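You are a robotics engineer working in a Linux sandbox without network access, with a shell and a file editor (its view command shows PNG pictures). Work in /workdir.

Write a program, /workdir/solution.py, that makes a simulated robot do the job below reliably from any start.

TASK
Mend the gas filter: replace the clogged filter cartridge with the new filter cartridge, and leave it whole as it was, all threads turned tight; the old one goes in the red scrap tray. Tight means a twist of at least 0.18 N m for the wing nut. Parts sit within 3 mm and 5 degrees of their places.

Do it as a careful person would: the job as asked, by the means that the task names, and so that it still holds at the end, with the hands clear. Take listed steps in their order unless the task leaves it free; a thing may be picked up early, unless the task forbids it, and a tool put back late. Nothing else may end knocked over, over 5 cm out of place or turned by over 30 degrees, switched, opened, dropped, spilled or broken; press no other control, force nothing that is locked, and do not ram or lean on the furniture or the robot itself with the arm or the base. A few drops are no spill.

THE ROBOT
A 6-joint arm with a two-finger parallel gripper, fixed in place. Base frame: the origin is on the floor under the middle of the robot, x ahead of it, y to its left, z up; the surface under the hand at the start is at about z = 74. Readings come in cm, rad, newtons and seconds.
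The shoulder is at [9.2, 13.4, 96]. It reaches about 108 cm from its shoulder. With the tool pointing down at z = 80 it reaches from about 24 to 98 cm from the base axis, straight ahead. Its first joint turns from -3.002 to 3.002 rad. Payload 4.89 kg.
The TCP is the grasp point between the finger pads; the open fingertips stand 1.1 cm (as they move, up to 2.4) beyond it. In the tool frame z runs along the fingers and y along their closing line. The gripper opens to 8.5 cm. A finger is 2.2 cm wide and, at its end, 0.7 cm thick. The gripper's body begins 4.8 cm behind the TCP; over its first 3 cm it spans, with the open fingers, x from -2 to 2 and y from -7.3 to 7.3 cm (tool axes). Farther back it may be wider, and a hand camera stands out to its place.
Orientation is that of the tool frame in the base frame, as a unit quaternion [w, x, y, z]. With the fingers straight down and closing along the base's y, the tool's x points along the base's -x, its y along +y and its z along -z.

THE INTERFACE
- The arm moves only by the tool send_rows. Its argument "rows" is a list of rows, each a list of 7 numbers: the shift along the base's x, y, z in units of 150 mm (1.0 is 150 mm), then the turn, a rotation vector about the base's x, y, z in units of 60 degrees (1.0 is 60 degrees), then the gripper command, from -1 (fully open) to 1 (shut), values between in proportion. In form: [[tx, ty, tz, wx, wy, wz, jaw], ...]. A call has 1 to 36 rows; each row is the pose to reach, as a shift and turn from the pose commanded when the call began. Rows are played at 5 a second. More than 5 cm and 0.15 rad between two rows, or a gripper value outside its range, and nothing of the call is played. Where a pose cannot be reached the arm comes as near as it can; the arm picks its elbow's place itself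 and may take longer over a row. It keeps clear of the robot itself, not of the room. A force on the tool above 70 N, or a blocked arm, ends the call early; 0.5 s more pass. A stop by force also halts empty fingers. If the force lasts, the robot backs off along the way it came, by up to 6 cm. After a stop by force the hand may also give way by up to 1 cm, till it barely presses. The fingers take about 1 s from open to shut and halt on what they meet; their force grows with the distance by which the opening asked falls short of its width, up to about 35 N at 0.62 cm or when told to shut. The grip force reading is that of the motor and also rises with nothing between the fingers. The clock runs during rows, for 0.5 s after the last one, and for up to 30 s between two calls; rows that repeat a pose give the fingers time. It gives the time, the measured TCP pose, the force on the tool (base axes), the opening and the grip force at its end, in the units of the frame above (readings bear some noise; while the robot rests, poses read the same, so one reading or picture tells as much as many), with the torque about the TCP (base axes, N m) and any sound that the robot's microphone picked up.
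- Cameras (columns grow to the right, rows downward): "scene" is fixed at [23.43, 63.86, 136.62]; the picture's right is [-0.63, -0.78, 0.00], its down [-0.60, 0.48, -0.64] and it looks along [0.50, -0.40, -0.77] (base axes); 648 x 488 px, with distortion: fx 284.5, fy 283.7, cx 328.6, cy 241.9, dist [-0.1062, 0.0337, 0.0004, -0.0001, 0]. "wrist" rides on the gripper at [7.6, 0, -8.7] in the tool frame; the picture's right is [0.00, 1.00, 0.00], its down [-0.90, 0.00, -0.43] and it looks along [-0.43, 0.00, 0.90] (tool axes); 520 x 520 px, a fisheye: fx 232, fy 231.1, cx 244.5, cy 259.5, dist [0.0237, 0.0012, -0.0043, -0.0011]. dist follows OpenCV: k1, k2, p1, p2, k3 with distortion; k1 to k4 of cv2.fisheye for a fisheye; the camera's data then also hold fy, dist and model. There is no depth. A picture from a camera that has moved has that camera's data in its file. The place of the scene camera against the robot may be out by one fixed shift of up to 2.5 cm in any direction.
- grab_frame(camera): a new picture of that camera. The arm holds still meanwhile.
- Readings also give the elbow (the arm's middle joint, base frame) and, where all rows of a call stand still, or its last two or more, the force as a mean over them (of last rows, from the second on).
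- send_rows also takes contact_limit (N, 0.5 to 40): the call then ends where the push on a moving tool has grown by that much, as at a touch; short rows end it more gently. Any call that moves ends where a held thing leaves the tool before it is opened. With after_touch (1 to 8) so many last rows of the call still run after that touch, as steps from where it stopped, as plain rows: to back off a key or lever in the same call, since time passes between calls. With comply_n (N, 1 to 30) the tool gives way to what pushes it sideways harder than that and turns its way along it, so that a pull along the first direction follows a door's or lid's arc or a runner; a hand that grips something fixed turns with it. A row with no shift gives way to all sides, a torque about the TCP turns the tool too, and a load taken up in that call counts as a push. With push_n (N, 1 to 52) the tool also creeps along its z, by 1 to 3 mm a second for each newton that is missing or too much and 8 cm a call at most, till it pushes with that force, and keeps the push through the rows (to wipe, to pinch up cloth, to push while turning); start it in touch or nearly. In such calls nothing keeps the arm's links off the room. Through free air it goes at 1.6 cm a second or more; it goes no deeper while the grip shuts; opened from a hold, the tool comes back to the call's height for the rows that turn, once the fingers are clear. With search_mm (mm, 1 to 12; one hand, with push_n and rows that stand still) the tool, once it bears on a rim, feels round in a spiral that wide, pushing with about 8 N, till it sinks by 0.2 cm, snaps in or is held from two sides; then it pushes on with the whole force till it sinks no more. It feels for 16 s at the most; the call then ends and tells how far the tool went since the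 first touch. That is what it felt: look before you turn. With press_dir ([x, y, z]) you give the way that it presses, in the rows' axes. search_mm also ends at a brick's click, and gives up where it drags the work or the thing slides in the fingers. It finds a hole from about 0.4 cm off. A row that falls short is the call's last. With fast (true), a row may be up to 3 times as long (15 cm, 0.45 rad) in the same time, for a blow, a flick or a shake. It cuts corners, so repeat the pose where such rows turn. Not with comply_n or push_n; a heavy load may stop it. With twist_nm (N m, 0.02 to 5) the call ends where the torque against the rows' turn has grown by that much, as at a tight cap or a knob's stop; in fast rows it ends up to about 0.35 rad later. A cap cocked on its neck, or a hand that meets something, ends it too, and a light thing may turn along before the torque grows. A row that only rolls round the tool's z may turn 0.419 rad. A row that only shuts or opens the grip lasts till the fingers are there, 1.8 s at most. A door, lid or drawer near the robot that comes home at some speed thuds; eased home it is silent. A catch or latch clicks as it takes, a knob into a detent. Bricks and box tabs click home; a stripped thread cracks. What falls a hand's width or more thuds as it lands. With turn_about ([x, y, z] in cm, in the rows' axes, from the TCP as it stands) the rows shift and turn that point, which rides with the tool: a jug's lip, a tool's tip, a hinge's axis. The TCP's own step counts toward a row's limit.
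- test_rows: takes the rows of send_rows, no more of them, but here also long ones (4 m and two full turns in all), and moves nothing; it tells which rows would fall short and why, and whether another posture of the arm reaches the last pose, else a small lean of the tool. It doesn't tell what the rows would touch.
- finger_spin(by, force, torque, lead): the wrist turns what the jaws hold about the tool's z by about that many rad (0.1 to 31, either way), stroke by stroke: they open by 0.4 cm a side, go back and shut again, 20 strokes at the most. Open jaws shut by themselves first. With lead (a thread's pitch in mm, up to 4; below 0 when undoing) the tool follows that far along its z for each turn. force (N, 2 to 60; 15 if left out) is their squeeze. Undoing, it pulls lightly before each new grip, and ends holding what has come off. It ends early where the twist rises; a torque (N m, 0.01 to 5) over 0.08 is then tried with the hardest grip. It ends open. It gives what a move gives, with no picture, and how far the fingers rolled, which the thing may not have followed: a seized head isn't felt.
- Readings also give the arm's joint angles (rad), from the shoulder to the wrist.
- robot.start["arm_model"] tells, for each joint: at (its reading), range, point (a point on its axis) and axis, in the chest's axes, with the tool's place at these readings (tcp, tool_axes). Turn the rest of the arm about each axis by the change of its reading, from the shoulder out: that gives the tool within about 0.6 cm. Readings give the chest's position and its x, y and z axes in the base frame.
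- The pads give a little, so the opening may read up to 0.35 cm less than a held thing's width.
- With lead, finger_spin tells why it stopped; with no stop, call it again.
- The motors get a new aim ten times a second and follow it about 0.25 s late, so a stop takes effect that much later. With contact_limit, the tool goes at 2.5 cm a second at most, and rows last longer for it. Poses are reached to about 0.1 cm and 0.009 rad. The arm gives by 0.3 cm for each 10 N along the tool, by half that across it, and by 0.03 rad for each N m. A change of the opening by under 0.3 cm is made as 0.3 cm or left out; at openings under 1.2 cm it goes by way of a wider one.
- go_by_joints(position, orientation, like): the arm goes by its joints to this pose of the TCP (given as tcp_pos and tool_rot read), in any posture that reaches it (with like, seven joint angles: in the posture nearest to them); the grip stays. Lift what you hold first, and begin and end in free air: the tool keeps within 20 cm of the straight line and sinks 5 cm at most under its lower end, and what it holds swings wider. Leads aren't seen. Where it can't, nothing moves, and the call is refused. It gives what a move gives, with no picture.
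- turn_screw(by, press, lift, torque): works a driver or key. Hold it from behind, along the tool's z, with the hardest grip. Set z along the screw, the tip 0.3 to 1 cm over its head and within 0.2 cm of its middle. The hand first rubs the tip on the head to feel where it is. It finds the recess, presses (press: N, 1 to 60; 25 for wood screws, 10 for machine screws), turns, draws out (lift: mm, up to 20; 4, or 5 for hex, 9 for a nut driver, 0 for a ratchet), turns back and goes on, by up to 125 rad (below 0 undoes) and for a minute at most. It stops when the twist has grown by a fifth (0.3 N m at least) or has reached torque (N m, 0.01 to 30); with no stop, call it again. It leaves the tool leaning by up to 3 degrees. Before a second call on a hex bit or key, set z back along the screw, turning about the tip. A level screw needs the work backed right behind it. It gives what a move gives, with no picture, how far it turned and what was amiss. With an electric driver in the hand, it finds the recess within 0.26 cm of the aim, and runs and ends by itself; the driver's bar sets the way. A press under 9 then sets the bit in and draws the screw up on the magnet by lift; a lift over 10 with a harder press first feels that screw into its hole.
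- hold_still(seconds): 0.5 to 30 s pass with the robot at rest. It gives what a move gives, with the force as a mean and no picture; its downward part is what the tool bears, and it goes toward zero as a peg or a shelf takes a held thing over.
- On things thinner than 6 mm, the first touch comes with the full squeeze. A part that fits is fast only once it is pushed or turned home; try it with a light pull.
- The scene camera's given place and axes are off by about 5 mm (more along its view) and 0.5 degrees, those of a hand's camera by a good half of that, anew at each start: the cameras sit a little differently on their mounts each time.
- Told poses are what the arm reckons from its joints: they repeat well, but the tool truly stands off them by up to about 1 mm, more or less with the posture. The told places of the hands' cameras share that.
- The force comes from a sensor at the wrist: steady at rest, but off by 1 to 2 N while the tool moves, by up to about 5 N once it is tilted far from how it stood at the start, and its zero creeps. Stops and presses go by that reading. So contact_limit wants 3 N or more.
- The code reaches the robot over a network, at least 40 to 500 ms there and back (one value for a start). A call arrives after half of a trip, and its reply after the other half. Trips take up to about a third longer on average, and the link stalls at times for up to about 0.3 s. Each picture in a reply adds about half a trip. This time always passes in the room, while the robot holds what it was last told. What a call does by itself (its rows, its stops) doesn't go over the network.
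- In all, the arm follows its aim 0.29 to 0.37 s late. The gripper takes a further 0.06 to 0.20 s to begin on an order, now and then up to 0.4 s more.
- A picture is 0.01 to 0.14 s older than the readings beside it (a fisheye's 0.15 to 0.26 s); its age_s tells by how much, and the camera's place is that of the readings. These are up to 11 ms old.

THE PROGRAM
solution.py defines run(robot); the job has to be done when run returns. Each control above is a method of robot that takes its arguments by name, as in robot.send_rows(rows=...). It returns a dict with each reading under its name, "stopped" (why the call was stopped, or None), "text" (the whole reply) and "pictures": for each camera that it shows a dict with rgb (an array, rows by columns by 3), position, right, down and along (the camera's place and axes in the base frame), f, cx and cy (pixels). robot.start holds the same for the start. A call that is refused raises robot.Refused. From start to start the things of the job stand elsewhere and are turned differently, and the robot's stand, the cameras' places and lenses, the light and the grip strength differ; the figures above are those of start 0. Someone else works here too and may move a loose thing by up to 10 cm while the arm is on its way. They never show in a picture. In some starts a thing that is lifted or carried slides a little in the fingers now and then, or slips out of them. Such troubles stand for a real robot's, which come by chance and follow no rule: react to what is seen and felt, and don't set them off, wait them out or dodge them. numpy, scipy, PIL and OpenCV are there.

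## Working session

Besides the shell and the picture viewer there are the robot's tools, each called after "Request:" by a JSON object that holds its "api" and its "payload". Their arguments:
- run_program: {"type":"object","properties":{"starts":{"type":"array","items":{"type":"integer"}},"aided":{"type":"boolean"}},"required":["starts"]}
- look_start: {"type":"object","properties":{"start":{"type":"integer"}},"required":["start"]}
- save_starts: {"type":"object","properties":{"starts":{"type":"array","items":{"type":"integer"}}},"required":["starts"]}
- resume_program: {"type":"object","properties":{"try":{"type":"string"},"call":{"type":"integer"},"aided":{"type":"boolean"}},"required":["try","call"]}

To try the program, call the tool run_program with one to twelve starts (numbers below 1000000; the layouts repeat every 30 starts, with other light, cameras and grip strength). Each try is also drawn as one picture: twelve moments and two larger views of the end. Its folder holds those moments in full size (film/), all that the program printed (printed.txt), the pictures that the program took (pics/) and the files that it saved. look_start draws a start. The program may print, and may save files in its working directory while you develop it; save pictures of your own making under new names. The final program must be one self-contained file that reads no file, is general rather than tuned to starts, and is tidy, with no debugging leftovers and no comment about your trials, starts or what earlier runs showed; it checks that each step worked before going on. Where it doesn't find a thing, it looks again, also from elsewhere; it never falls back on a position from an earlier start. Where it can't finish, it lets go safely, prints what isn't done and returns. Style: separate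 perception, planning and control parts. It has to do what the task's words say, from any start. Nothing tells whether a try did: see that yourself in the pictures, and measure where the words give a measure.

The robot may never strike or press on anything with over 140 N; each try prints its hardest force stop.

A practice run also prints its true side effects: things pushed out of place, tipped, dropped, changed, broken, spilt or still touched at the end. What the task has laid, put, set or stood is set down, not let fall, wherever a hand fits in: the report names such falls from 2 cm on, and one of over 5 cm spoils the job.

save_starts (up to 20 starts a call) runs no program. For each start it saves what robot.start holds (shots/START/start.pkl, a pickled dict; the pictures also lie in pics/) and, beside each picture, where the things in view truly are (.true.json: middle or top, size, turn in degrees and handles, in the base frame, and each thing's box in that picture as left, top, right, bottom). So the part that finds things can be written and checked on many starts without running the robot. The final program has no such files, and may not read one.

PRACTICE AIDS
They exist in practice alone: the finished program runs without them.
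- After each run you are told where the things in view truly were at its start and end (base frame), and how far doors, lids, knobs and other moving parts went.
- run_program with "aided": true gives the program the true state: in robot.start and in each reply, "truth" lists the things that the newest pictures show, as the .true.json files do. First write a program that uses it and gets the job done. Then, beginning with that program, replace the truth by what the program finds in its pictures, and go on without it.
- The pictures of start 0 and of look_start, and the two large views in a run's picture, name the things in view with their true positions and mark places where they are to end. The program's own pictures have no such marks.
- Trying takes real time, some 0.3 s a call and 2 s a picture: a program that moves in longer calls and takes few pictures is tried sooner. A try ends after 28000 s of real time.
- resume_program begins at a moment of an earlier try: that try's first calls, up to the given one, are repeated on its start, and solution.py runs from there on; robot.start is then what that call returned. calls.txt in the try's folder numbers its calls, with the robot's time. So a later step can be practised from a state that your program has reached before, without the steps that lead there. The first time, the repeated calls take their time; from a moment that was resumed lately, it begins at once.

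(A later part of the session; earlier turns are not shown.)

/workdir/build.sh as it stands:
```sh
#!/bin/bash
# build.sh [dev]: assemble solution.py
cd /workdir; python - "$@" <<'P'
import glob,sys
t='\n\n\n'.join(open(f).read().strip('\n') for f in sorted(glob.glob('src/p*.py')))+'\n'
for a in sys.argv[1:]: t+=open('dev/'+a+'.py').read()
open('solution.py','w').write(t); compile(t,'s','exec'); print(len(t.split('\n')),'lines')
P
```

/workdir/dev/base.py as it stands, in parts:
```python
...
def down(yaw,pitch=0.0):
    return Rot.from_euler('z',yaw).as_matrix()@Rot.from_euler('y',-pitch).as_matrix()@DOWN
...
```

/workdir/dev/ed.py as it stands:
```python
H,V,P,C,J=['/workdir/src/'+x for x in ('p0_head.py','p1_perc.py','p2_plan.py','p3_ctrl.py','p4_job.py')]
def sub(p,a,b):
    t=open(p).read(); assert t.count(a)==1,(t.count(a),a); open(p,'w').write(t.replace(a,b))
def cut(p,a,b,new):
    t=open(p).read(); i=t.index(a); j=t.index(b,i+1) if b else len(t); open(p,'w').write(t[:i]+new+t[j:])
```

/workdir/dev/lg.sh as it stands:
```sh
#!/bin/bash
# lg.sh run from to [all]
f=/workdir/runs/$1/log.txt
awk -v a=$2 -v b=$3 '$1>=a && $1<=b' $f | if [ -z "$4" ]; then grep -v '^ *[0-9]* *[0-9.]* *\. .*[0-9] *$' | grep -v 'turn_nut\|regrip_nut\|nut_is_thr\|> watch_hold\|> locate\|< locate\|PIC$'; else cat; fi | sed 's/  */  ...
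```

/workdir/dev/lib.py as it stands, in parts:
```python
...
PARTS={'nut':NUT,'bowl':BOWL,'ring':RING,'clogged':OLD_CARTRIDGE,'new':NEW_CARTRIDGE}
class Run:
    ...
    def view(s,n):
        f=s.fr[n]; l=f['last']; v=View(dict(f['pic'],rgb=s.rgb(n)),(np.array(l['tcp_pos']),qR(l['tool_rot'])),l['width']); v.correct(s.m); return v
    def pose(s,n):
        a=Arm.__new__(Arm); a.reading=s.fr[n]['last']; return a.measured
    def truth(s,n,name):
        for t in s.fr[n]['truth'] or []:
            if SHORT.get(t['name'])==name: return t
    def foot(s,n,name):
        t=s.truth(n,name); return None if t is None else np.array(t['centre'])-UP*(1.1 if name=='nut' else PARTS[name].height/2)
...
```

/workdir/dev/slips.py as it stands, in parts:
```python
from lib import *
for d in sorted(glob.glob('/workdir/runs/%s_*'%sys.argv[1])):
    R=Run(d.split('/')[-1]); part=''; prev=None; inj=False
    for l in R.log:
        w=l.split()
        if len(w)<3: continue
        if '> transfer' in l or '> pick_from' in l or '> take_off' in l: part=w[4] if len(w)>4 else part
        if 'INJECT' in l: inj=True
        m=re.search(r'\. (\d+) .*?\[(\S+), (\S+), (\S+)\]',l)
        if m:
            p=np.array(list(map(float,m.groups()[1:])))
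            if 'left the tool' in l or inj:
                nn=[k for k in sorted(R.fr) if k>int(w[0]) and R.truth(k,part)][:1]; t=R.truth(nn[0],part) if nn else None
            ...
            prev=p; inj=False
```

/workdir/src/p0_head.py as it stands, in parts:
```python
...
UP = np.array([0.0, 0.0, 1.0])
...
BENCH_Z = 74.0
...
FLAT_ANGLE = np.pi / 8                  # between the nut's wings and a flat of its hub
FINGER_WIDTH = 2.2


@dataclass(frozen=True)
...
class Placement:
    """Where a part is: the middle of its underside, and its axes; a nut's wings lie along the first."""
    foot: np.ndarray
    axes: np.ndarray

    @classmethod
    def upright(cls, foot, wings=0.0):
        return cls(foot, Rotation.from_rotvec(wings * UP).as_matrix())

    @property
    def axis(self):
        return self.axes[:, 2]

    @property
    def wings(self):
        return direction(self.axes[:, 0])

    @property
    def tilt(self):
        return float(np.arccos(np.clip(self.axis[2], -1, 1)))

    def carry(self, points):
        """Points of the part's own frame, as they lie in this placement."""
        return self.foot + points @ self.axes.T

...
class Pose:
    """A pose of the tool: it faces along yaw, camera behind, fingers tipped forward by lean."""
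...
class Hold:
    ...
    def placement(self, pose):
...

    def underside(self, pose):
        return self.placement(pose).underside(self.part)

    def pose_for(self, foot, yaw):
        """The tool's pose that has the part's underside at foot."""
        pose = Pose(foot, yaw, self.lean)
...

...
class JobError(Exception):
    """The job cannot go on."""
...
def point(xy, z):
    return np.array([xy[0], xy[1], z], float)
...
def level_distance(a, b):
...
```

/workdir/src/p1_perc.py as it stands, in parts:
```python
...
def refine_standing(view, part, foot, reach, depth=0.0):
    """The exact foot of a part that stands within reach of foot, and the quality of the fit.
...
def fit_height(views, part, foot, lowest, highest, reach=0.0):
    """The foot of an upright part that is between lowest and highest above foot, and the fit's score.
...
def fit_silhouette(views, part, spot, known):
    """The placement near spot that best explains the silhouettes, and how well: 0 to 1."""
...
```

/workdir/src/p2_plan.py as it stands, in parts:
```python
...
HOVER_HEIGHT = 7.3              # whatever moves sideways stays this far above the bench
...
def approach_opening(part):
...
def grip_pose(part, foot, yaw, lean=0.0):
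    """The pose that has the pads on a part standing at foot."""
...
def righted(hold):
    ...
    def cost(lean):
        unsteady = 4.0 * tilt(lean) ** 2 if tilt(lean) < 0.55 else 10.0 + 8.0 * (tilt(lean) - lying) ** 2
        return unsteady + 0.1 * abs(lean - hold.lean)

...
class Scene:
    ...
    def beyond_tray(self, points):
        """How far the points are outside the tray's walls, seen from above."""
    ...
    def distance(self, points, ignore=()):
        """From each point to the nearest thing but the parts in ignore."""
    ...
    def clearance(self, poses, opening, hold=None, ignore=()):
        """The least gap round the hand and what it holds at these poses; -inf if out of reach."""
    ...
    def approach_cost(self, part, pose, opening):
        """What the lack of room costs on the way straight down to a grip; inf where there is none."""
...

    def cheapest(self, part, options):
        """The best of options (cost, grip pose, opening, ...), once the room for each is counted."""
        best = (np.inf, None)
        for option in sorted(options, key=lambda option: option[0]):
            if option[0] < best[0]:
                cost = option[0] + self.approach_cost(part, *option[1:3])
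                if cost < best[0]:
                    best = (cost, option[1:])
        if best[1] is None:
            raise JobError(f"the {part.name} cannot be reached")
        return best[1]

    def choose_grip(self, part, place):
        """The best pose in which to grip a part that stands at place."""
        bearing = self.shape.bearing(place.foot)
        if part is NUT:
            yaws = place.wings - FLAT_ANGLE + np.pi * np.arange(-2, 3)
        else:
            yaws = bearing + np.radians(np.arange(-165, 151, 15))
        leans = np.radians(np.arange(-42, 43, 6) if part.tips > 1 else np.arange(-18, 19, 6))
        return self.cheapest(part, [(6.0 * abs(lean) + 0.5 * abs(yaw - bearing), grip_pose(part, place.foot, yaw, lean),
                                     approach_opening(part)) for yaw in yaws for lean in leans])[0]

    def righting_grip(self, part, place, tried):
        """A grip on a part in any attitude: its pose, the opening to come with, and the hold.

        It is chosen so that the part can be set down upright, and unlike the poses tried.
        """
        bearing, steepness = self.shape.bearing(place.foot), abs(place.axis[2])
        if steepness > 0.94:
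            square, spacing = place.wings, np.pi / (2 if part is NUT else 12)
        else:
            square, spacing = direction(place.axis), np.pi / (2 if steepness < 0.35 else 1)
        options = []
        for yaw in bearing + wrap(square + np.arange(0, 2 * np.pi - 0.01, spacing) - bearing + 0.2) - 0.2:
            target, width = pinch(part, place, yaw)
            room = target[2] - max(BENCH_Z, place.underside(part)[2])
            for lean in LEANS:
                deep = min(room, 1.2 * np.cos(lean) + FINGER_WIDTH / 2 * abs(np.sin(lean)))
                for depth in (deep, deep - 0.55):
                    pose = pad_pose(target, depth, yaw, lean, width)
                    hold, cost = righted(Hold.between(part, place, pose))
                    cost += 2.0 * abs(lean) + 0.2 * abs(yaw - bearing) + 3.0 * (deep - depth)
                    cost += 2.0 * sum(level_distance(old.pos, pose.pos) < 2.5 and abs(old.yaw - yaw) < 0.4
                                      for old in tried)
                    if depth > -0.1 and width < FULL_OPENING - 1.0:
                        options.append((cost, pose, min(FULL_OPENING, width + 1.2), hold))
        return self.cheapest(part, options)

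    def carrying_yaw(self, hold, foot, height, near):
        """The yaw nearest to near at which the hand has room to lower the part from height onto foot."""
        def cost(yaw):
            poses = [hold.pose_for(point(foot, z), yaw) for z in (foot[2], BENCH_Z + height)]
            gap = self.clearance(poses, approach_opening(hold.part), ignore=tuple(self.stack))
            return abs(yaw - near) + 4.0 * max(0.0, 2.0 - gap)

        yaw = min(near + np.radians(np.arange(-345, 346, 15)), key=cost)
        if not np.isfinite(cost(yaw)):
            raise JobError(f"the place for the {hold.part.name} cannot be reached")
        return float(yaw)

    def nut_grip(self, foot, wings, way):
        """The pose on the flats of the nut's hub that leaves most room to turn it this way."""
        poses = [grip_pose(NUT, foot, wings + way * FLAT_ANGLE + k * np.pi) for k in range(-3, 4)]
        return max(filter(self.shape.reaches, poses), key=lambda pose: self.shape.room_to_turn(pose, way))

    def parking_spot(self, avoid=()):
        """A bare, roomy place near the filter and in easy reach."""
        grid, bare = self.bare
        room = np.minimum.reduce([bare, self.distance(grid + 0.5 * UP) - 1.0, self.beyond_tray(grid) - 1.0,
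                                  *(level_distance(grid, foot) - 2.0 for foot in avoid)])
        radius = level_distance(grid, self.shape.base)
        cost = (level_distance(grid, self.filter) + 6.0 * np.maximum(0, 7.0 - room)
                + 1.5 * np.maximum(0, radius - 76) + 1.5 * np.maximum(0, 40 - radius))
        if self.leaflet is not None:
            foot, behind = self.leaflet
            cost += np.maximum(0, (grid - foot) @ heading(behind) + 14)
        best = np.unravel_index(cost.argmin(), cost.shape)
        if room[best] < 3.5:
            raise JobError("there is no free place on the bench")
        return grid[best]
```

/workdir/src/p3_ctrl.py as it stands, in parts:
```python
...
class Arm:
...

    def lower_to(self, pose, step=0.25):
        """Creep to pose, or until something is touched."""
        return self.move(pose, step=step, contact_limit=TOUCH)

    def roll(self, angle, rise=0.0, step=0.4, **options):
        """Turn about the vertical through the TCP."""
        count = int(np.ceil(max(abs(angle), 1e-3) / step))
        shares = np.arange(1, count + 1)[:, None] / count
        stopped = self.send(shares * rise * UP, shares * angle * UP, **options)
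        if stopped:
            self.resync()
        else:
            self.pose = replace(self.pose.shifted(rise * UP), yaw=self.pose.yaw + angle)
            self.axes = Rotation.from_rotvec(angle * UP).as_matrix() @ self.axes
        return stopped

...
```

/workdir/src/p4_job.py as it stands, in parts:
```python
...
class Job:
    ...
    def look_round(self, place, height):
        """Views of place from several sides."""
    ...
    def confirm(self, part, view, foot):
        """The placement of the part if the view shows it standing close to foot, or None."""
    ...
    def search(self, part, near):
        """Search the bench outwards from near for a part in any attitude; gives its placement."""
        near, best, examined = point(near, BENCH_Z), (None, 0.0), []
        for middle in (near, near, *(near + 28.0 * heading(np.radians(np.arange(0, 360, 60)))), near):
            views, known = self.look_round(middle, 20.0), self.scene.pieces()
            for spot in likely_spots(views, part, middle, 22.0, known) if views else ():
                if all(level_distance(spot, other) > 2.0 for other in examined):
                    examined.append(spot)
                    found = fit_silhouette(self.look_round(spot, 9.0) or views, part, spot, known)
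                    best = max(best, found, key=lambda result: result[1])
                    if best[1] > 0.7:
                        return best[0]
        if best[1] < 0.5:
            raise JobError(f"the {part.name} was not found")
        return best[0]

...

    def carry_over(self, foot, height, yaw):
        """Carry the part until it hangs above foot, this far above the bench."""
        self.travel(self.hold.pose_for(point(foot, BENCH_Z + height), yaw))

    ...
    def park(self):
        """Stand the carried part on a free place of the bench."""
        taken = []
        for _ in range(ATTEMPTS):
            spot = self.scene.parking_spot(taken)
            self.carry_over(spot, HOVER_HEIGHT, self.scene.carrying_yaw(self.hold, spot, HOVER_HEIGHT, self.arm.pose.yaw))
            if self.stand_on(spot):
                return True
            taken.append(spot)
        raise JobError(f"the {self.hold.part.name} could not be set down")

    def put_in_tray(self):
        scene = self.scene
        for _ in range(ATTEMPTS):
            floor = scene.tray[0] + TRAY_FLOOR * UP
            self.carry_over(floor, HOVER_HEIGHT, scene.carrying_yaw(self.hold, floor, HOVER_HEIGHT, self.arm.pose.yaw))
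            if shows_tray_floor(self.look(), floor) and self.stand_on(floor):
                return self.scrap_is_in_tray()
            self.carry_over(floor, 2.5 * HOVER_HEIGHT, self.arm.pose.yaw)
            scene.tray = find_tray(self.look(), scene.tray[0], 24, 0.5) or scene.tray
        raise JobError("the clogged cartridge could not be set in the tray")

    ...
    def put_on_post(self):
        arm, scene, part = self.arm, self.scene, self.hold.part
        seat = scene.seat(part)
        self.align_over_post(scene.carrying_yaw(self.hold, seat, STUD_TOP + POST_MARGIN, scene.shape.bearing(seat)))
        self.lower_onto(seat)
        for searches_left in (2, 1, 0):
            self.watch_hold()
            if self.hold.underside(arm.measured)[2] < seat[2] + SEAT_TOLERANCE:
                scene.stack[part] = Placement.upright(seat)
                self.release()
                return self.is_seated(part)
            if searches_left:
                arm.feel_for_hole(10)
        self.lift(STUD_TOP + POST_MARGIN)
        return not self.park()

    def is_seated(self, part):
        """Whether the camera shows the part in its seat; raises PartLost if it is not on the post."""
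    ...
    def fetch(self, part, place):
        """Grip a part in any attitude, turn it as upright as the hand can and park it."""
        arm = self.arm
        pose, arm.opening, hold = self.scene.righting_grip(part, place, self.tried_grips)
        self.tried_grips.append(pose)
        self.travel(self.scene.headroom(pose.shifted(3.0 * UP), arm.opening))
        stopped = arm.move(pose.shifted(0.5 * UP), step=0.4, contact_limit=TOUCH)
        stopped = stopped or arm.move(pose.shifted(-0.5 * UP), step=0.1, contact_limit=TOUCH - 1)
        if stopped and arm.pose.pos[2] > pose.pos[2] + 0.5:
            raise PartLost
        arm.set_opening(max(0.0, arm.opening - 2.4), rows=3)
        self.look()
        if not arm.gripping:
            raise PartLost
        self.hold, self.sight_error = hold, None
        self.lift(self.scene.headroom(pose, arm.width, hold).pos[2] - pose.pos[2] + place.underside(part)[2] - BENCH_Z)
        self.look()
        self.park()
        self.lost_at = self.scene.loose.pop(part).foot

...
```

```bash
cd /workdir && PYTHONPATH=dev python - <<'E'
from ed import *
# cheapest gives the cost as well
cut(P,'    def cheapest(self','    def choose_grip','''    def cheapest(self, part, options):
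        """The best of options (cost, grip pose, opening, ...), once the room for each is counted."""
        best = (np.inf,)
        for option in sorted(options, key=lambda option: option[0]):
            if option[0] < best[0]:
                cost = option[0] + self.approach_cost(part, *option[1:3])
                if cost < best[0]:
                    best = (cost, *option[1:])
        if len(best) == 1:
            raise JobError(f"the {part.name} cannot be reached")
        return best

''')
sub(P,'''        return self.cheapest(part, [(6.0 * abs(lean) + 0.5 * abs(yaw - bearing), grip_pose(part, place.foot, yaw, lean),
                                     approach_opening(part)) for yaw in yaws for lean in leans])[0]''',
'''        options = [(6.0 * abs(lean) + 0.5 * abs(yaw - bearing), grip_pose(part, place.foot, yaw, lean),
                    approach_opening(part)) for yaw in yaws for lean in leans]
        return self.cheapest(part, options)[1]''')
sub(P,'''    def righting_grip(self, part, place, tried):
        """A grip on a part in any attitude: its pose, the opening to come with, and the hold.
''','''    def righting_grip(self, part, place, tried=()):
        """A grip on a part in any attitude: its cost, its pose, the opening to come with, and the hold.
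''')
cut(P,'    def carrying_yaw','    def nut_grip','''    def carrying_yaw(self, hold, foot, height, near):
        """The yaw nearest to near at which the hand has room to lower the part from height onto foot.

        A part that will not stand upright is laid so that it can be righted from there.
        """
        ignore = tuple(self.stack) if level_distance(foot, self.filter) < 1.0 else ()

        def cost(yaw):
            poses = [hold.pose_for(point(foot, z), yaw) for z in (foot[2], BENCH_Z + height)]
            return abs(yaw - near) + 4.0 * max(0.0, 2.0 - self.clearance(poses, approach_opening(hold.part), None, ignore))

        def cost_of_righting(yaw):
            try:
                return self.righting_grip(hold.part, hold.placement(hold.pose_for(foot, yaw)))[0]
            except JobError:
                return 99.0

        costs = {float(yaw): cost(yaw) for yaw in near + np.radians(np.arange(-345, 346, 15))}
        yaws = [yaw for yaw in sorted(costs, key=costs.get) if np.isfinite(costs[yaw])]
        if not yaws:
            raise JobError(f"the place for the {hold.part.name} cannot be reached")
        if hold.stands:
            return yaws[0]
        return min(yaws[::2], key=lambda yaw: 0.5 * costs[yaw] + cost_of_righting(yaw))

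''')
sub(P,'''    def parking_spot(self, avoid=()):
        """A bare, roomy place near the filter and in easy reach."""
        grid, bare = self.bare
        room = np.minimum.reduce([bare, self.distance(grid + 0.5 * UP) - 1.0, self.beyond_tray(grid) - 1.0,
                                  *(level_distance(grid, foot) - 2.0 for foot in avoid)])
        radius = level_distance(grid, self.shape.base)
        cost = (level_distance(grid, self.filter) + 6.0 * np.maximum(0, 7.0 - room)
                + 1.5 * np.maximum(0, radius - 76) + 1.5 * np.maximum(0, 40 - radius))
''','''    def parking_spot(self, elbow_room, avoid=()):
        """A bare place near the filter and in easy reach, if possible with elbow_room round it."""
        grid, bare = self.bare
        gap = np.minimum.reduce([self.distance(grid + 0.5 * UP) - 1.0, self.beyond_tray(grid) - 1.0,
                                 *(level_distance(grid, foot) - 2.0 for foot in avoid)])
        room, radius = np.minimum(bare, gap), level_distance(grid, self.shape.base)
        cost = (level_distance(grid, self.filter) + 6.0 * np.maximum(0, 7.0 - room)
                + 2.0 * np.maximum(0, elbow_room - gap) + 1.5 * np.maximum(0, np.abs(radius - 58) - 18))
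''')
sub(H,'''    def underside(self, pose):
        return self.placement(pose).underside(self.part)
''','''    @property
    def stands(self):
        """Whether the part will come to stand upright when it is set down."""
        return self.placement(Pose(UP, 0.0, self.lean)).tilt < STANDING_TILT

    def underside(self, pose):
        return self.placement(pose).underside(self.part)
''')
sub(H,'FINGER_WIDTH = 2.2\n','FINGER_WIDTH = 2.2\nSTANDING_TILT = 0.55                    # a part set down with less tilt settles upright\n')
sub(P,'if tilt(lean) < 0.55 else','if tilt(lean) < STANDING_TILT else')
sub(J,'''            spot = self.scene.parking_spot(taken)
            self.carry_over(spot, HOVER_HEIGHT, self.scene.carrying_yaw(self.hold, spot, HOVER_HEIGHT, self.arm.pose.yaw))
''','''            spot = self.scene.parking_spot(7.0 if self.hold.stands else 13.0, taken)
            self.carry_over(spot, HOVER_HEIGHT)
''')
sub(J,'''            self.carry_over(floor, HOVER_HEIGHT, scene.carrying_yaw(self.hold, floor, HOVER_HEIGHT, self.arm.pose.yaw))
''','''            self.carry_over(floor, HOVER_HEIGHT)
''')
sub(J,'''    def carry_over(self, foot, height, yaw):
        """Carry the part until it hangs above foot, this far above the bench."""
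''','''    def carry_over(self, foot, height, yaw=None):
        """Carry the part until it hangs above foot, this far above the bench."""
        if yaw is None:
            yaw = self.scene.carrying_yaw(self.hold, foot, height, self.arm.pose.yaw)
''')
sub(J,'''        pose, arm.opening, hold = self.scene.righting_grip(part, place, self.tried_grips)''','''        _, pose, arm.opening, hold = self.scene.righting_grip(part, place, self.tried_grips)''')
sub(J,'''        self.park()
        self.lost_at = self.scene.loose.pop(part).foot
''','''        self.park()
        self.lost_at, self.tried_grips = self.scene.loose.pop(part).foot, []
''')
sub(J,'''                    found = fit_silhouette(self.look_round(spot, 9.0) or views, part, spot, known)
                    best = max(best, found, key=lambda result: result[1])
                    if best[1] > 0.7:
                        return best[0]
''','''                    close = self.look_round(spot, 9.0) or views
                    place, match = fit_silhouette(close, part, spot, known)
                    standing = place.tilt < 0.2 and any(self.confirm(part, view, place.foot) for view in close)
                    if match > (0.5 if standing else 0.7):
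                        return place
                    best = max(best, (place, match), key=lambda result: result[1])
''')
cut(C,'    def lower_to','    def roll','')
E
cat > dev/cfg.py <<'E'

_DROPS=dict(nut=1,bowl=2,ring=2,clogged=1,new=2); _P=0.6; _UPTO=9
E
sed -i 's/e=re.search(r.P\\(\\\[/e=re.search(r'"'"'P\\(\\[/' dev/fe.py; ./build.sh logger cfg inject
```

```text
1907 lines
```

Request:
{"api": "run_program", "payload": {"starts": [8,25,11,1,3,14,17,21], "aided": true}}

```text
start 8: the program ran to its end; ended at 761 s after 332 calls; force stops 0; side effects: none; picture: runs/018_start8/film.png
truly, at the start (base frame, cm): new filter cartridge middle [75.9, 66.1, 76.2], turned 177.0 degrees; filter bowl middle [64.5, 60.0, 81.3], turned -90.0 degrees; wing nut middle [64.5, 60.0, 85.4], turned -90.0 degrees; scrap top [73.3, 35.8, 74.4], turned -88.0 degrees
truly, at the end (base frame, cm): filter bowl middle [64.4, 60.0, 81.4], turned -71.0 degrees; wing nut middle [52.3, 59.9, 75.1], turned -47.0 degrees; clogged filter cartridge middle [73.0, 36.0, 76.6], turned -104.0 degrees; scrap top [73.3, 35.8, 74.4], turned -88.0 degrees; red scrap tray middle [73.3, 35.8, 75.5], turned -88.0 degrees; filter leaflet middle [91.5, 69.2, 87.3], turned -90.0 degrees
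The filter is mended.

start 25: the program ran to its end; ended at 577 s after 268 calls; force stops 0; side effects: none; picture: runs/018_start25/film.png
truly, at the start (base frame, cm): new filter cartridge middle [71.7, 63.1, 76.2], turned -56.0 degrees; filter bowl middle [54.5, 45.0, 81.3], turned -90.0 degrees; wing nut middle [54.5, 45.0, 85.4], turned -90.0 degrees; scrap top [53.3, 16.8, 74.4], turned -120.0 degrees
truly, at the end (base frame, cm): filter bowl middle [54.5, 45.0, 81.4], turned -126.0 degrees; wing nut middle [42.5, 45.1, 75.1], turned 89.0 degrees; clogged filter cartridge middle [53.4, 16.5, 76.6], turned -135.0 degrees; scrap top [53.3, 16.8, 74.4], turned -120.0 degrees; filter leaflet middle [79.1, 32.2, 87.3], turned -81.0 degrees; red scrap tray middle [53.3, 16.8, 75.5], turned -120.0 degrees
The filter is mended.

start 11: the program ran to its end; ended at 668 s after 312 calls; force stops 0; side effects: gf clogged was dropped, not set down; picture: runs/018_start11/film.png
truly, at the start (base frame, cm): new filter cartridge middle [90.4, -58.1, 76.2], turned 53.0 degrees; filter bowl middle [60.0, -59.5, 81.3], turned -180.0 degrees; wing nut middle [60.0, -59.5, 85.4], turned -180.0 degrees; scrap top [33.3, -54.5, 74.4], turned 165.0 degrees; red scrap tray middle [33.3, -54.5, 75.5], turned 165.0 degrees
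truly, at the end (base frame, cm): new filter cartridge middle [55.0, -35.6, 75.9], turned 176.0 degrees; swarf catcher ring middle [69.3, -42.4, 74.5], turned 178.0 degrees; filter bowl middle [49.7, -48.5, 77.0], turned -180.0 degrees; wing nut middle [60.3, -47.5, 75.1], turned -178.0 degrees; clogged filter cartridge middle [33.0, -54.5, 76.6], turned 108.0 degrees; scrap top [33.3, -54.5, 74.4], turned 165.0 degrees; red scrap tray middle [33.3, -54.5, 75.5], turned 165.0 degrees
Stopped: the new filter cartridge could not be set down. Not done: fit the new cartridge; fit the ring; fit the bowl.

start 1: the program ran to its end; ended at 924 s after 417 calls; force stops 0; side effects: none; picture: runs/018_start1/film.png
truly, at the start (base frame, cm): new filter cartridge middle [72.6, 5.9, 76.2], turned -1.0 degrees; filter bowl middle [69.5, -15.0, 81.3], turned -90.0 degrees; wing nut middle [69.5, -15.0, 85.4], turned -90.0 degrees; scrap top [69.0, -35.6, 74.4], turned -73.0 degrees
truly, at the end (base frame, cm): filter bowl middle [69.5, -15.0, 81.4], turned -103.0 degrees; wing nut middle [57.4, -14.9, 75.1], turned -84.0 degrees; clogged filter cartridge middle [69.4, -35.6, 76.6], turned -90.0 degrees; scrap top [69.0, -35.6, 74.4], turned -73.0 degrees; red scrap tray middle [69.0, -35.6, 75.5], turned -73.0 degrees; filter leaflet middle [97.5, -27.4, 87.3], turned -100.0 degrees
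The filter is mended.

start 3: the program ran to its end; ended at 537 s after 253 calls; force stops 0; side effects: none; picture: runs/018_start3/film.png
truly, at the start (base frame, cm): new filter cartridge middle [61.2, 56.8, 76.2], turned 87.0 degrees; filter bowl middle [54.5, 45.0, 81.3], turned -90.0 degrees; wing nut middle [54.5, 45.0, 85.4], turned -90.0 degrees; scrap top [58.8, 18.6, 74.4], turned -107.0 degrees; red scrap tray middle [58.8, 18.6, 75.5], turned -107.0 degrees
truly, at the end (base frame, cm): new filter cartridge middle [61.2, 56.8, 76.2], turned 87.0 degrees; filter bowl middle [54.8, 44.6, 82.3], turned -86.0 degrees; wing nut middle [42.3, 44.7, 75.1], turned -90.0 degrees; scrap top [58.8, 18.6, 74.4], turned -107.0 degrees; red scrap tray middle [58.8, 18.6, 75.5], turned -107.0 degrees
Stopped: there is no clear way for the hand. Not done: take off the bowl; take off the ring; put the clogged cartridge in the tray; fit the new cartridge; fit the ring; fit the bowl.

start 14: the program ran to its end; ended at 1328 s after 585 calls; force stops 0; side effects: none; picture: runs/018_start14/film.png
truly, at the start (base frame, cm): new filter cartridge middle [71.0, 62.6, 76.2], turned 108.0 degrees; filter bowl middle [59.5, 55.0, 81.3], turned -90.0 degrees; wing nut middle [59.5, 55.0, 85.4], turned -90.0 degrees; scrap top [59.8, 28.5, 74.4], turned -74.0 degrees; red scrap tray middle [59.8, 28.5, 75.5], turned -74.0 degrees
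truly, at the end (base frame, cm): new filter cartridge middle [59.5, 55.0, 80.6], turned 94.0 degrees; swarf catcher ring middle [59.5, 55.0, 83.3], turned -102.0 degrees; filter bowl middle [24.4, 17.4, 76.9], turned -2.0 degrees; wing nut middle [47.1, 55.2, 75.1], turned -177.0 degrees; clogged filter cartridge middle [60.1, 28.5, 76.6], turned -89.0 degrees; scrap top [59.8, 28.5, 74.4], turned -74.0 degrees; red scrap tray middle [59.8, 28.5, 75.5], turned -74.0 degrees; filter leaflet middle [91.3, 47.6, 87.3], turned -93.0 degrees
Stopped: the filter bowl could not be put in its place. Not done: fit the bowl.

start 17: the program ran to its end; ended at 844 s after 401 calls; force stops 0; side effects: none; picture: runs/018_start17/film.png
truly, at the start (base frame, cm): new filter cartridge middle [63.3, 40.8, 76.2], turned -59.0 degrees; filter bowl middle [54.5, 45.0, 81.3], turned -90.0 degrees; wing nut middle [54.5, 45.0, 85.4], turned -90.0 degrees; scrap top [47.9, 18.4, 74.4], turned -51.0 degrees
truly, at the end (base frame, cm): new filter cartridge middle [61.0, 47.1, 75.9], turned -92.0 degrees; swarf catcher ring middle [43.8, 34.5, 74.5], turned -96.0 degrees; filter bowl middle [53.4, 59.4, 77.0], turned -90.0 degrees; wing nut middle [42.3, 44.9, 75.1], turned -88.0 degrees; clogged filter cartridge middle [48.1, 18.0, 76.6], turned -95.0 degrees; scrap top [47.9, 18.4, 74.4], turned -51.0 degrees; red scrap tray middle [47.9, 18.4, 75.5], turned -51.0 degrees; filter leaflet middle [88.7, 50.7, 87.3], turned -97.0 degrees
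Stopped: the new filter cartridge could not be put in its place. Not done: fit the new cartridge; fit the ring; fit the bowl.

start 21: the program ran to its end; ended at 758 s after 384 calls; force stops 0; side effects: gf clogged was dropped, not set down; picture: runs/018_start21/film.png
truly, at the start (base frame, cm): new filter cartridge middle [46.9, 24.8, 76.2], turned -11.0 degrees; filter bowl middle [59.5, 40.0, 81.3], turned -90.0 degrees; wing nut middle [59.5, 40.0, 85.4], turned -90.0 degrees; scrap top [58.3, 24.6, 74.4], turned -102.0 degrees
truly, at the end (base frame, cm): filter bowl middle [59.4, 40.0, 81.4], turned -101.0 degrees; wing nut middle [47.5, 40.1, 75.1], turned 119.0 degrees; clogged filter cartridge middle [58.1, 24.5, 76.6], turned -153.0 degrees; scrap top [58.3, 24.7, 74.4], turned -102.0 degrees; red scrap tray middle [58.3, 24.7, 75.5], turned -102.0 degrees; filter leaflet middle [83.0, 40.9, 87.3], turned -75.0 degrees
The filter is mended.
```

```bash
cd /workdir/dev && python slips.py 018 | cut -c10- | paste - - | cut -c1-200; python ev.py 018 40 | cut -c1-700; cat ../runs/018_start11/printed.txt ../runs/018_start21/printed.txt; ls ../runs/018_start21
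```

```text
1 113 INJ nut r0.0 z15.2 > r12.0 z9.9 => r6.3 z0.9 t90	1 233 INJ ring r0.0 z15.2 > r15.4 z13.4 => r14.0 z0.5 t0
1 292 INJ new r21.1 z11.1 > r21.1 z15.2 => r22.3 z2.2 t0	1 318 INJ new r22.4 z11.1 > r7.4 z19.5 => r12.3 z2.2 t0
1 363 INJ ring r15.5 z9.8 > r15.5 z15.1 => r15.3 z0.5 t0	11 147 INJ clogged r0.0 z16.4 > r25.0 z19.5 => r25.9 z2.3 t90
11 170 SLIP clogged r25.8 z10.3 > r23.0 z10.6 => r18.5 z2.2 t0	11 279 INJ new r29.8 z11.2 > r13.5 z19.6 => r17.7 z1.9 t90
11 309 INJ new r22.4 z10.2 > r28.1 z10.2 => None	14 106 INJ nut r0.0 z15.2 > r5.0 z15.2 => r1.6 z11.4 t0
14 132 SLIP nut r0.5 z13.7 > r0.4 z13.8 => r1.4 z11.4 t0	14 240 INJ bowl r0.1 z17.2 > r15.1 z18.1 => r13.1 z3.0 t0
14 279 INJ ring r0.1 z15.1 > r2.2 z15.1 => r0.0 z9.3 t0	14 295 INJ ring r0.1 z15.2 > r2.2 z15.2 => r0.1 z9.7 t20
14 307 SLIP ring r0.0 z11.9 > r0.1 z12.2 => r0.0 z9.3 t0	14 393 INJ bowl r14.9 z11.9 > r0.0 z18.7 => r51.5 z2.9 t180
17 119 SLIP bowl r0.0 z9.0 > r0.1 z14.9 => r0.1 z7.4 t0	17 146 INJ ring r0.1 z11.3 > r0.1 z14.1 => r0.0 z9.3 t0
17 173 INJ clogged r0.0 z8.1 > r0.0 z12.9 => r0.0 z6.6 t0	17 209 INJ new r9.7 z11.0 > r0.1 z19.3 => r6.9 z1.9 t90
21 104 INJ nut r0.0 z14.7 > r0.0 z15.3 => r0.1 z12.1 t0	21 118 SLIP nut r0.0 z13.7 > r0.0 z13.7 => r10.7 z1.1 t0
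21 176 INJ ring r0.0 z15.2 > r2.3 z15.2 => r0.1 z9.3 t0	21 192 INJ ring r0.1 z15.1 > r16.2 z15.1 => r16.1 z0.5 t180
21 231 INJ clogged r0.1 z16.4 > r15.6 z11.1 => r15.6 z2.6 t0	21 304 INJ new r14.7 z11.0 > r2.4 z19.4 => r11.4 z2.2 t180
25 172 INJ new r24.9 z11.2 > r17.4 z19.6 => r21.9 z2.2 t0	25 234 SLIP bowl r14.7 z4.6 > r14.7 z9.8 => r16.8 z3.0 t0
3 119 INJ bowl r0.1 z17.3 > r4.8 z20.3 => r0.5 z8.3 t20	8 102 INJ nut r0.0 z14.6 > r0.0 z15.3 => r0.1 z12.1 t0
8 134 INJ bowl r0.0 z17.2 > r10.9 z20.2 => r41.2 z2.7 t90	8 185 INJ bowl r21.5 z11.9 > r18.0 z11.9 => r21.1 z3.0 t0
8 222 INJ ring r0.0 z11.3 > r0.0 z12.4 => r0.1 z9.3 t0	8 238 INJ ring r0.0 z15.2 > r2.4 z15.2 => r0.1 z9.3 t0
1 : 112 INJ nut 113 letgo found[t93/90 r6 z0.9] fetch found[t90/90 r18 z0.9] fetch found[t3/0 r12 z1.1] 180 letgo found[t0/0 r12 z1.1] 232 INJ ring 233 letgo found[t0/0 r14 z0.5] 291 INJ new 292 letgo found[t0/0 r22 z2.2] 317 INJ new 318 letgo found[t0/0 r12 z2.2] 362 INJ ring 363 letgo found[t0/0 r15 z0.5] 393 feel | ['417', '923.5'] The filter is mended.
3 : 118 INJ bowl 119 letgo found[t125/20 r0 z8.3] fetch 199 letgo 250 ! search JobError there is no clear way for the hand 250 ! recover JobError there is no clear way for the hand 250 > give_up (JobError,PartLost,Refused) 250 letgo | ['253', '537.3'] Stopped: there is no c
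8 : 101 INJ nut 102 letgo onpost 133 INJ bowl 134 letgo found[t90/90 r41 z2.7] fetch found[t0/0 r21 z3.0] 184 INJ bowl 185 letgo found[t0/0 r21 z3.0] 221 INJ ring 222 letgo onpost 237 INJ ring 238 letgo onpost | ['332', '760.3'] The filter is mended.
11 : 146 INJ clogged 147 letgo found[t92/90 r26 z2.3] fetch 170 SLIP clogged/tray 170 letgo found[t0/0 r18 z2.2] fetch found[t0/0 r19 z2.2] fetch found[t0/0 r21 z2.2] 278 INJ new 279 letgo found[t81/90 r18 z1.9] fetch 299 stand_on=F 302 stand_on=F 305 stand_on=F 308 stand_on=F 308 ! park JobError the new filter cartridge could not be set down 308 ! fetch JobError the new filter cartridge could not be set down 308 ! recover JobError the new filter cartridge could not be set down 308 > give_up (JobError,PartLost,Refused) 308 INJ new 309 letgo | ['312', '668.2'] Stopped: the new filte
14 : 105 INJ nut 106 letgo onpost 118 letgo onpost 132 SLIP nut/park 132 letgo onpost 145 letgo onpost 157 letgo onpost 169 letgo found[t117/119 r15 z0.7] fetch found[t0/0 r12 z1.1] 239 INJ bowl 240 letgo found[t0/0 r13 z3.0] 278 INJ ring 279 letgo onpost 294 INJ ring 295 letgo onpost 307 SLIP ring/park 307 letgo onpost 392 INJ bowl 393 letgo onpost 405 letgo onpost 417 letgo onpost 429 letgo onpost 441 letgo onpost 453 letgo | ['585', '1328.3'] Stopped: the filter bo
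17 : 119 SLIP bowl/park 119 letgo onpost 145 INJ ring 146 letgo onpost 172 INJ clogged 173 letgo onpost 208 INJ new 209 letgo onpost 221 letgo onpost 233 letgo onpost 245 letgo onpost 257 letgo onpost 269 letgo onpost 281 letgo onpost 293 letgo onpost 305 letgo onpost 317 letgo onpost 329 letgo onpost 341 letgo onpost 353 letgo onpost 365 letgo onpost 377 letgo onpost | ['401', '844.2'] Stopped: the new filte
21 : 103 INJ nut 104 letgo onpost 118 SLIP nut/park 118 letgo found[t0/0 r11 z1.1] 175 INJ ring 176 letgo onpost 191 INJ ring 192 letgo found[t0/180 r16 z0.5] 230 INJ clogged 231 letgo found[t6/0 r16 z2.6] fetch found[t0/0 r20 z2.2] 303 INJ new 304 letgo found[t0/180 r11 z2.2] 379 feel | ['384', '757.2'] The filter is mended.
25 : 171 INJ new 172 letgo found[t0/0 r22 z2.2] 234 SLIP bowl/post 234 letgo found[t0/0 r17 z3.0] | ['268', '576.3'] The filter is mended.
Stopped: the new filter cartridge could not be set down. Not done: fit the new cartridge; fit the ring; fit the bowl.
The filter is mended.
calls.txt
film
film.png
frames.pkl
log.txt
pics
printed.txt
solution.py
```

```bash
cd /workdir/dev && python - <<'E'
from lib import *
for d in sorted(glob.glob('/workdir/runs/01[58]_*')):
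    R=Run(d.split('/')[-1]); L=R.log; last=None
    for i,l in enumerate(L):
        if '= fit_height' in l and 'find_on_post' in ''.join(L[i+1:i+3])+''.join(x for x in L[max(0,i-14):i] if '> find_on_post' in x) and l.count('V')>=2:
            ns=list(map(int,re.findall(r'V(\d+)',l))); p=l.split()[4]; t=next((R.truth(n,p) for n in ns if R.truth(n,p)),None); P=PARTS[p]
            key=(p,str(t and t['centre']))
            if key==last: continue
            last=key
            vs=[R.view(n) for n in ns]; seat=R.filter+P.seat*UP
            f,s=fit_height(vs,P,seat,-0.1,1.2,0.8); f0,s0=fit_height(vs,P,seat,-0.1,1.2,0.2)
            q=np.mean([refine_standing(v,P,f0,0.05)[1] for v in vs])
            print(R.start,ns,p,t and 'r%.1f z%.1f t%d'%(level_distance(t['centre'],R.filter),t['centre'][2]-74,t['tilt']),'wide %.2f'%s,(f-seat).round(1),'narrow %.2f'%s0,(f0-seat).round(1),'q %.2f'%q)
E
cd ..; dev/lg.sh 018_start21 110 118 a | cut -c1-150
```

```text
 110 200.6 . 18 [56.99 38.24 90.22] y37 F [-0.16 -0.17 0.24] T 0.02 w 8.51 g 0.0 
 111 200.6 PIC
 112 205.3 . 18 [58.77 42.96 90.23] y-78 F [-0.55 -0.15 0.28] T 0.02 w 8.51 g 0.2 
 113 205.3 PIC
 113 205.3 = fit_height (V109,V111,V113) nut -> ([59.41 40.00 85.02],0.73)
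 113 205.3 = wing_angle (V109,V111,V113) -> (1.64,0.55)
 113 205.3 < find_on_post Pl([59.41 40.00 85.02] w94)
 113 205.3 > pick_from_post nut
 114 207.5 . 4 [59.37 39.99 91.15] y-63 F [-0.4 -0.49 0.18] T 0.02 w 5.61 g 0.0 
 115 210.7 . 12 contact [59.36 40.02 87.64] y-63 F [-0.3 -0.17 0.59] T 0.03 w 5.61 g 0.1 
 115 210.7 > take_hold nut Pl([59.41 40.00 85.02] w94)
 116 212.7 . 3 [59.42 40.02 87.67] y-63 F [1.08 0.54 0.67] T 0.03 w 1.67 g 20.8 
 117 212.7 PIC
 117 212.7 = wing_angle (V117) -> (1.71,0.69)
 117 212.7 = fit_height (V117) nut -> ([59.41 40.00 85.02],0.65)
 117 212.7 < take_hold H([-0.02 -0.02 2.65] l-0.1 w19)
 117 212.7 > unscrew_nut 0.59
 117 212.7 > turn_nut 1
 118 214.9 . 8 [59.37 40.01 87.65] y60 F [-0.6 -0.2 0.2] T 0.02 w 0.73 g 0.1 STOP stopped in row 6: the held thing left the tool; the commanded pose i
 118 214.9 ! turn_nut PartLost 
 118 214.9 ! unscrew_nut PartLost 
 118 214.9 ! pick_from_post PartLost 
 118 214.9 > let_go
 118 214.9 > releaseTraceback (most recent call last):
  File "<stdin>", line 6, in <module>
KeyError: '(V142,V144,V146)'
```

```bash
cd /workdir; dev/lg.sh 018_start11 288 302 a | cut -c1-190 | grep -v '> \(watch\|lower\|lift\)'; dev/lg.sh 018_start11 171 260 | grep 'search\|stand_on\|righting' | cut -c1-120
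```

```text
 288 590.7 PIC
 288 590.7 = likely_spots (V284,V286,V288) new -> ([77.24 -63.80 74.00])
 288 590.7 = fit_silhouette (V284,V286,V288) new -> (Pl([77.20 -61.66 75.88] w-3 t81 h-93),0.93)
 288 590.7 < search Pl([77.20 -61.66 75.88] w-3 t81 h-93)
 288 590.7 > fetch new Pl([77.20 -61.66 75.88] w-3 t81 h-93)
 288 590.7 > righting_grip new Pl([77.20 -61.66 75.88] w-3 t81 h-93) ()
 288 590.7 < righting_grip (11.05,P([77.11 -63.40 76.93] y-93 l25),5.00,H([2.02 0.00 0.22] l25.0 w90))
 289 597.6 . 24 [76.47 -62.64 94.0] y-83 F [-0.1 0.0 0.2] T 0.02 w 4.99 g 0.0 
 290 599.7 . 6 [77.11 -63.42 83.96] y-90 F [0.11 -0.81 -0.04] T 0.02 w 4.99 g 0.1 
 291 603.9 . 17 contact [77.07 -63.42 77.51] y-90 F [-0.5 0.0 0.5] T 0.04 w 4.99 g 0.0 
 292 606.7 . 10 contact [77.05 -63.44 76.41] y-90 F [0.0 0.2 -0.1] T 0.02 w 4.99 g 0.0 
 293 608.5 . 3 [77.1 -63.41 76.47] y-90 F [-0.08 -0.43 0.55] T 0.02 w 3.67 g 22.8 
 294 608.5 PIC new[77.1 -63.7 75.9] y-3 t90
 295 613.1 . 15 contact [77.1 -63.43 83.97] y-90 F [-0.13 -0.54 -0.67] T 0.01 w 3.67 g 22.9 
 295 613.1 < watch_hold H([2.02 0.00 0.22] l25.0 w90)
 296 613.1 PIC new[77.1 -63.7 81.8] y55 t66
 296 613.1 > park
 296 613.1 > righting_grip new Pl([54.31 -30.28 75.88] w-3 t81 h-93)
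 296 613.1 < righting_grip (1.21,P([54.19 -32.63 77.01] y87 l10),5.00,H([-2.12 0.00 1.53] l-55.0 w-90))
 296 613.1 > righting_grip new Pl([53.74 -30.32 75.88] w12 t81 h-78)
 296 613.1 < righting_grip (1.26,P([54.24 -32.62 77.01] y102 l10),5.00,H([-2.12 0.00 1.53] l-55.0 w-90))
 296 613.1 > righting_grip new Pl([53.21 -30.51 75.88] w27 t81 h-63)
 296 613.1 < righting_grip (1.31,P([54.28 -32.61 77.01] y117 l10),5.00,H([-2.12 0.00 1.53] l-55.0 w-90))
 296 613.1 > righting_grip new Pl([52.74 -30.84 75.88] w42 t81 h-48)
 296 613.1 < righting_grip (1.54,P([54.54 -32.83 76.89] y-48 l-30),5.00,H([1.82 -0.00 2.22] l35.0 w90))
 296 613.1 > righting_grip new Pl([52.37 -31.27 75.88] w57 t81 h-33)
 296 613.1 < righting_grip (1.42,P([54.35 -32.55 77.01] y-213 l10),5.00,H([-2.12 0.00 1.53] l-55.0 w-90))
 296 613.1 > righting_grip new Pl([56.33 -31.99 75.88] w-78 t81 h-168)
 296 613.1 < righting_grip (0.95,P([54.03 -32.49 77.01] y12 l10),5.00,H([-2.12 0.00 1.53] l-55.0 w-90))
 296 613.1 > righting_grip new Pl([52.03 -32.34 75.88] w87 t81 h-3)
 296 613.1 < righting_grip (1.31,P([54.38 -32.46 77.01] y-183 l10),5.00,H([-2.12 0.00 1.53] l-55.0 w-90))
 296 613.1 > righting_grip new Pl([52.07 -32.91 75.88] w102 t81 h12)
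 296 613.1 < righting_grip (1.25,P([54.37 -32.41 77.01] y-168 l10),5.00,H([-2.12 0.00 1.53] l-55.0 w-90))
 296 613.1 > righting_grip new Pl([52.26 -33.44 75.88] w117 t81 h27)
 296 613.1 < righting_grip (1.20,P([54.36 -32.37 77.01] y-153 l10),5.00,H([-2.12 -0.00 1.53] l-55.0 w-90))
 296 613.1 > righting_grip new Pl([54.66 -34.58 75.88] w-168 t81 h102)
 296 613.1 < righting_grip (0.94,P([54.16 -32.28 77.01] y-78 l10),5.00,H([-2.12 0.00 1.53] l-55.0 w-90))
 296 613.1 > righting_grip new Pl([53.02 -34.28 75.88] w147 t81 h57)
 296 613.1 < righting_grip (1.09,P([54.30 -32.30 77.01] y-123 l10),5.00,H([-2.12 -0.00 1.53] l-55.0 w-90))
 296 613.1 > righting_grip new Pl([53.53 -34.52 75.88] w162 t81 h72)
 296 613.1 < righting_grip (1.04,P([54.25 -32.28 77.01] y-108 l10),5.00,H([-2.12 -0.00 1.53] l-55.0 w-90))
 297 619.7 . 18 [54.21 -32.06 84.25] y-90 F [-0.6 -0.31 -0.32] T 0.04 w 3.67 g 23.1 
 297 619.7 > stand_on [54.20 -32.45 74.00]
 297 619.7 < watch_hold H([2.02 0.00 0.22] l25.0 w90)
 298 623.1 . 12 contact [54.2 -32.11 78.77] y-90 F [-0.3 -0.2 1.2] T 0.05 w 3.67 g 23.4 STOP stopped in row 12: the force on the tool changed by as much as was asked; the
 298 623.1 < lower_onto 1.84
 299 626.5 . 12 contact [54.25 -32.08 84.22] y-90 F [0.06 -0.53 -0.72] T -0.02 w 3.67 g 23.6 
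 299 626.5 < watch_hold H([2.02 0.00 0.22] l25.0 w90)
 299 626.5 < stand_on False
 299 626.5 > righting_grip new Pl([39.31 -33.28 75.88] w-3 t81 h-93)
 299 626.5 < righting_grip (1.25,P([39.19 -35.63 77.01] y87 l10),5.00,H([-2.12 -0.00 1.53] l-55.0 w-90))
 299 626.5 > righting_grip new Pl([38.74 -33.32 75.88] w12 t81 h-78)
 299 626.5 < righting_grip (1.31,P([39.24 -35.62 77.01] y102 l10),5.00,H([-2.12 0.00 1.53] l-55.0 w-90))
 299 626.5 > righting_grip new Pl([38.20 -33.52 75.88] w27 t81 h-63)
 299 626.5 < righting_grip (1.55,P([39.44 -35.91 76.89] y-63 l-30),5.00,H([1.82 -0.00 2.22] l35.0 w90))
 299 626.5 > righting_grip new Pl([40.81 -33.99 75.88] w-48 t81 h-138)
 299 626.5 < righting_grip (1.09,P([39.07 -35.57 77.01] y42 l10),5.00,H([-2.12 -0.00 1.53] l-55.0 w-90))
 299 626.5 > righting_grip new Pl([37.37 -34.27 75.88] w57 t81 h-33)
 299 626.5 < righting_grip (1.37,P([39.35 -35.55 77.01] y-213 l10),5.00,H([-2.12 0.00 1.53] l-55.0 w-90))
 299 626.5 > righting_grip new Pl([37.13 -34.79 75.88] w72 t81 h-18)
 299 626.5 < righting_grip (1.31,P([39.37 -35.50 77.01] y-198 l10),5.00,H([-2.12 -0.00 1.53] l-55.0 w-90))
 299 626.5 > righting_grip new Pl([41.37 -35.56 75.88] w-93 t81 h177)
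 299 626.5 < righting_grip (0.94,P([39.02 -35.44 77.01] y-3 l10),5.00,H([-2.12 0.00 1.53] l-55.0 w-90))
 299 626.5 > righting_grip new Pl([37.07 -35.91 75.88] w102 t81 h12)
 299 626.5 < righting_grip (1.20,P([39.37 -35.41 77.01] y-168 l10),5.00,H([-2.12 -0.00 1.53] l-55.0 w-90))
 299 626.5 > righting_grip new Pl([37.59 -36.91 75.88] w132 t81 h42)
 299 626.5 < righting_grip (1.10,P([39.33 -35.33 77.01] y-138 l10),5.00,H([-2.12 0.00 1.53] l-55.0 w-90))
 299 626.5 > righting_grip new Pl([38.54 -37.52 75.88] w162 t81 h72)
 299 626.5 < righting_grip (1.00,P([39.25 -35.28 77.01] y-108 l10),5.00,H([-2.12 0.00 1.53] l-55.0 w-90))
 299 626.5 > righting_grip new Pl([39.66 -37.58 75.88] w-168 t81 h102)
 299 626.5 < righting_grip (0.89,P([39.16 -35.28 77.01] y-78 l10),5.00,H([-2.12 -0.00 1.53] l-55.0 w-90))
 299 626.5 > righting_grip new Pl([40.66 -37.06 75.88] w-138 t81 h132)
 299 626.5 < righting_grip (0.79,P([39.08 -35.32 77.01] y-48 l10),5.00,H([-2.12 0.00 1.53] l-55.0 w-90))
 300 631.0 . 9 [39.28 -34.94 84.22] y-90 F [-0.54 -0.54 -0.38] T 0.03 w 3.67 g 22.8 
 300 631.0 > stand_on [39.20 -35.45 74.00]
 300 631.0 < watch_hold H([2.02 0.00 0.22] l25.0 w90)
 301 634.4 . 12 contact [39.24 -35.0 78.74] y-90 F [-0.4 -0.5 2.4] T 0.06 w 3.67 g 23.3 STOP stopped in row 12: the force on the tool changed by as much as was asked; the
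 301 634.4 < lower_onto 1.81
 302 637.8 . 12 contact [39.21 -34.99 84.26] y-90 F [0.17 -0.8 -0.03] T -0.01 w 3.67 g 23.0 
 302 637.8 < watch_hold H([2.02 0.00 0.22] l25.0 w90)
 302 637.8 < stand_on False
 302 637.8 > righting_grip new Pl([66.31 -27.78 75.88] w-3 t81 h-93)
 302 637.8 < righting_grip (1.18,P([66.19 -30.13 77.01] y87 l10),5.00,H([-2.12 0.00 1.53] l-55.0 w-90))
 302 637.8 > righting_grip new Pl([65.74 -27.82 75.88] w12 t81 h-78)
 302 637.8 < righting_grip (1.23,P([66.24 -30.12 77.01] y102 l10),5.00,H([-2.12 0.00 1.53] l-55.0 w-90))
 302 637.8 > righting_grip new Pl([65.20 -28.02 75.88] w27 t81 h-63)
 302 637.8 < righting_grip (1.29,P([66.28 -30.11 77.01] y117 l10),5.00,H([-2.12 -0.00 1.53] l-55.0 w-90))
 302 637.8 > righting_grip new Pl([64.74 -28.34 75.88] w42 t81 h-48)
 302 637.8 < righting_grip (1.57,P([66.55 -30.33 76.89] y-48 l-30),5.00,H([1.82 -0.00 2.22] l35.0 w90))
 302 637.8 > righting_grip new Pl([64.37 -28.77 75.88] w57 t81 h-33)
 302 637.8 < righting_grip (1.51,P([66.63 -30.23 76.89] y-33 l-30),5.00,H([1.82 0.00 2.22] l35.0 w90))
 302 637.8 > righting_grip new Pl([64.13 -29.29 75.88] w72 t81 h-18)
 302 637.8 < righting_grip (1.39,P([66.37 -30.00 77.01] y-198 l10),5.00,H([-2.12 -0.00 1.53] l-55.0 w-90))
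 302 637.8 > righting_grip new Pl([64.03 -29.84 75.88] w87 t81 h-3)
 302 637.8 < righting_grip (1.33,P([66.38 -29.96 77.01] y-183 l10),5.00,H([-2.12 -0.00 1.53] l-55.0 w-90))
 302 637.8 > righting_grip new Pl([68.27 -30.61 75.88] w-108 t81 h162)
 302 637.8 < righting_grip (0.82,P([66.03 -29.90 77.01] y-18 l10),5.00,H([-2.12 0.00 1.53] l-55.0 w-90))
 302 637.8 > righting_grip new Pl([64.59 -31.41 75.88] w132 t81 h42)
 302 637.8 < righting_grip (1.17,P([66.33 -29.83 77.01] y-138 l10),5.00,H([-2.12 -0.00 1.53] l-55.0 w-90))
 302 637.8 > righting_grip new Pl([65.54 -32.02 75.88] w162 t81 h72)
 302 637.8 < righting_grip (1.07,P([66.25 -29.78 77.01] y-108 l10),5.00,H([-2.12 -0.00 1.53] l-55.0 w-90))
 302 637.8 > righting_grip new Pl([66.66 -32.08 75.88] w-168 t81 h102)
 302 637.8 < righting_grip (0.96,P([66.16 -29.78 77.01] y-78 l10),5.00,H([-2.12 -0.00 1.53] l-55.0 w-90))
 173 344.8 > search clogged [48.77 -39.36 84.62]
 185 370.2 < search Pl([52.13 -42.71 74.00] w3)
 185 370.2 > righting_grip clogged Pl([52.13 -42.71 74.00] w3) (P([34.75 -54.32 77.29] y-16 l10))
 185 370.2 < righting_grip (0.26,P([52.13 -42.71 77.03] y-117 l0),4.97,H([0.00 0.00 3.03] l0.0 w60))
 194 394.7 > stand_on [55.20 -38.45 74.00]
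 199 406.0 < stand_on True
 199 406.0 > search clogged [55.20 -38.45 74.00]
 223 453.8 < search Pl([64.44 -40.52 74.00] w9)
 223 453.8 > righting_grip clogged Pl([64.44 -40.52 74.00] w9) ()
 223 453.8 < righting_grip (0.56,P([64.44 -40.53 77.03] y-6 l0),4.97,H([0.00 -0.00 3.03] l0.0 w165))
 231 476.3 > stand_on [55.20 -38.45 74.00]
 236 488.3 < stand_on True
 236 488.3 > search clogged [55.20 -38.45 74.00]
 248 513.3 < search Pl([55.20 -38.45 74.00] w29)
 260 536.9 > stand_on [33.00 -54.50 74.40]
```

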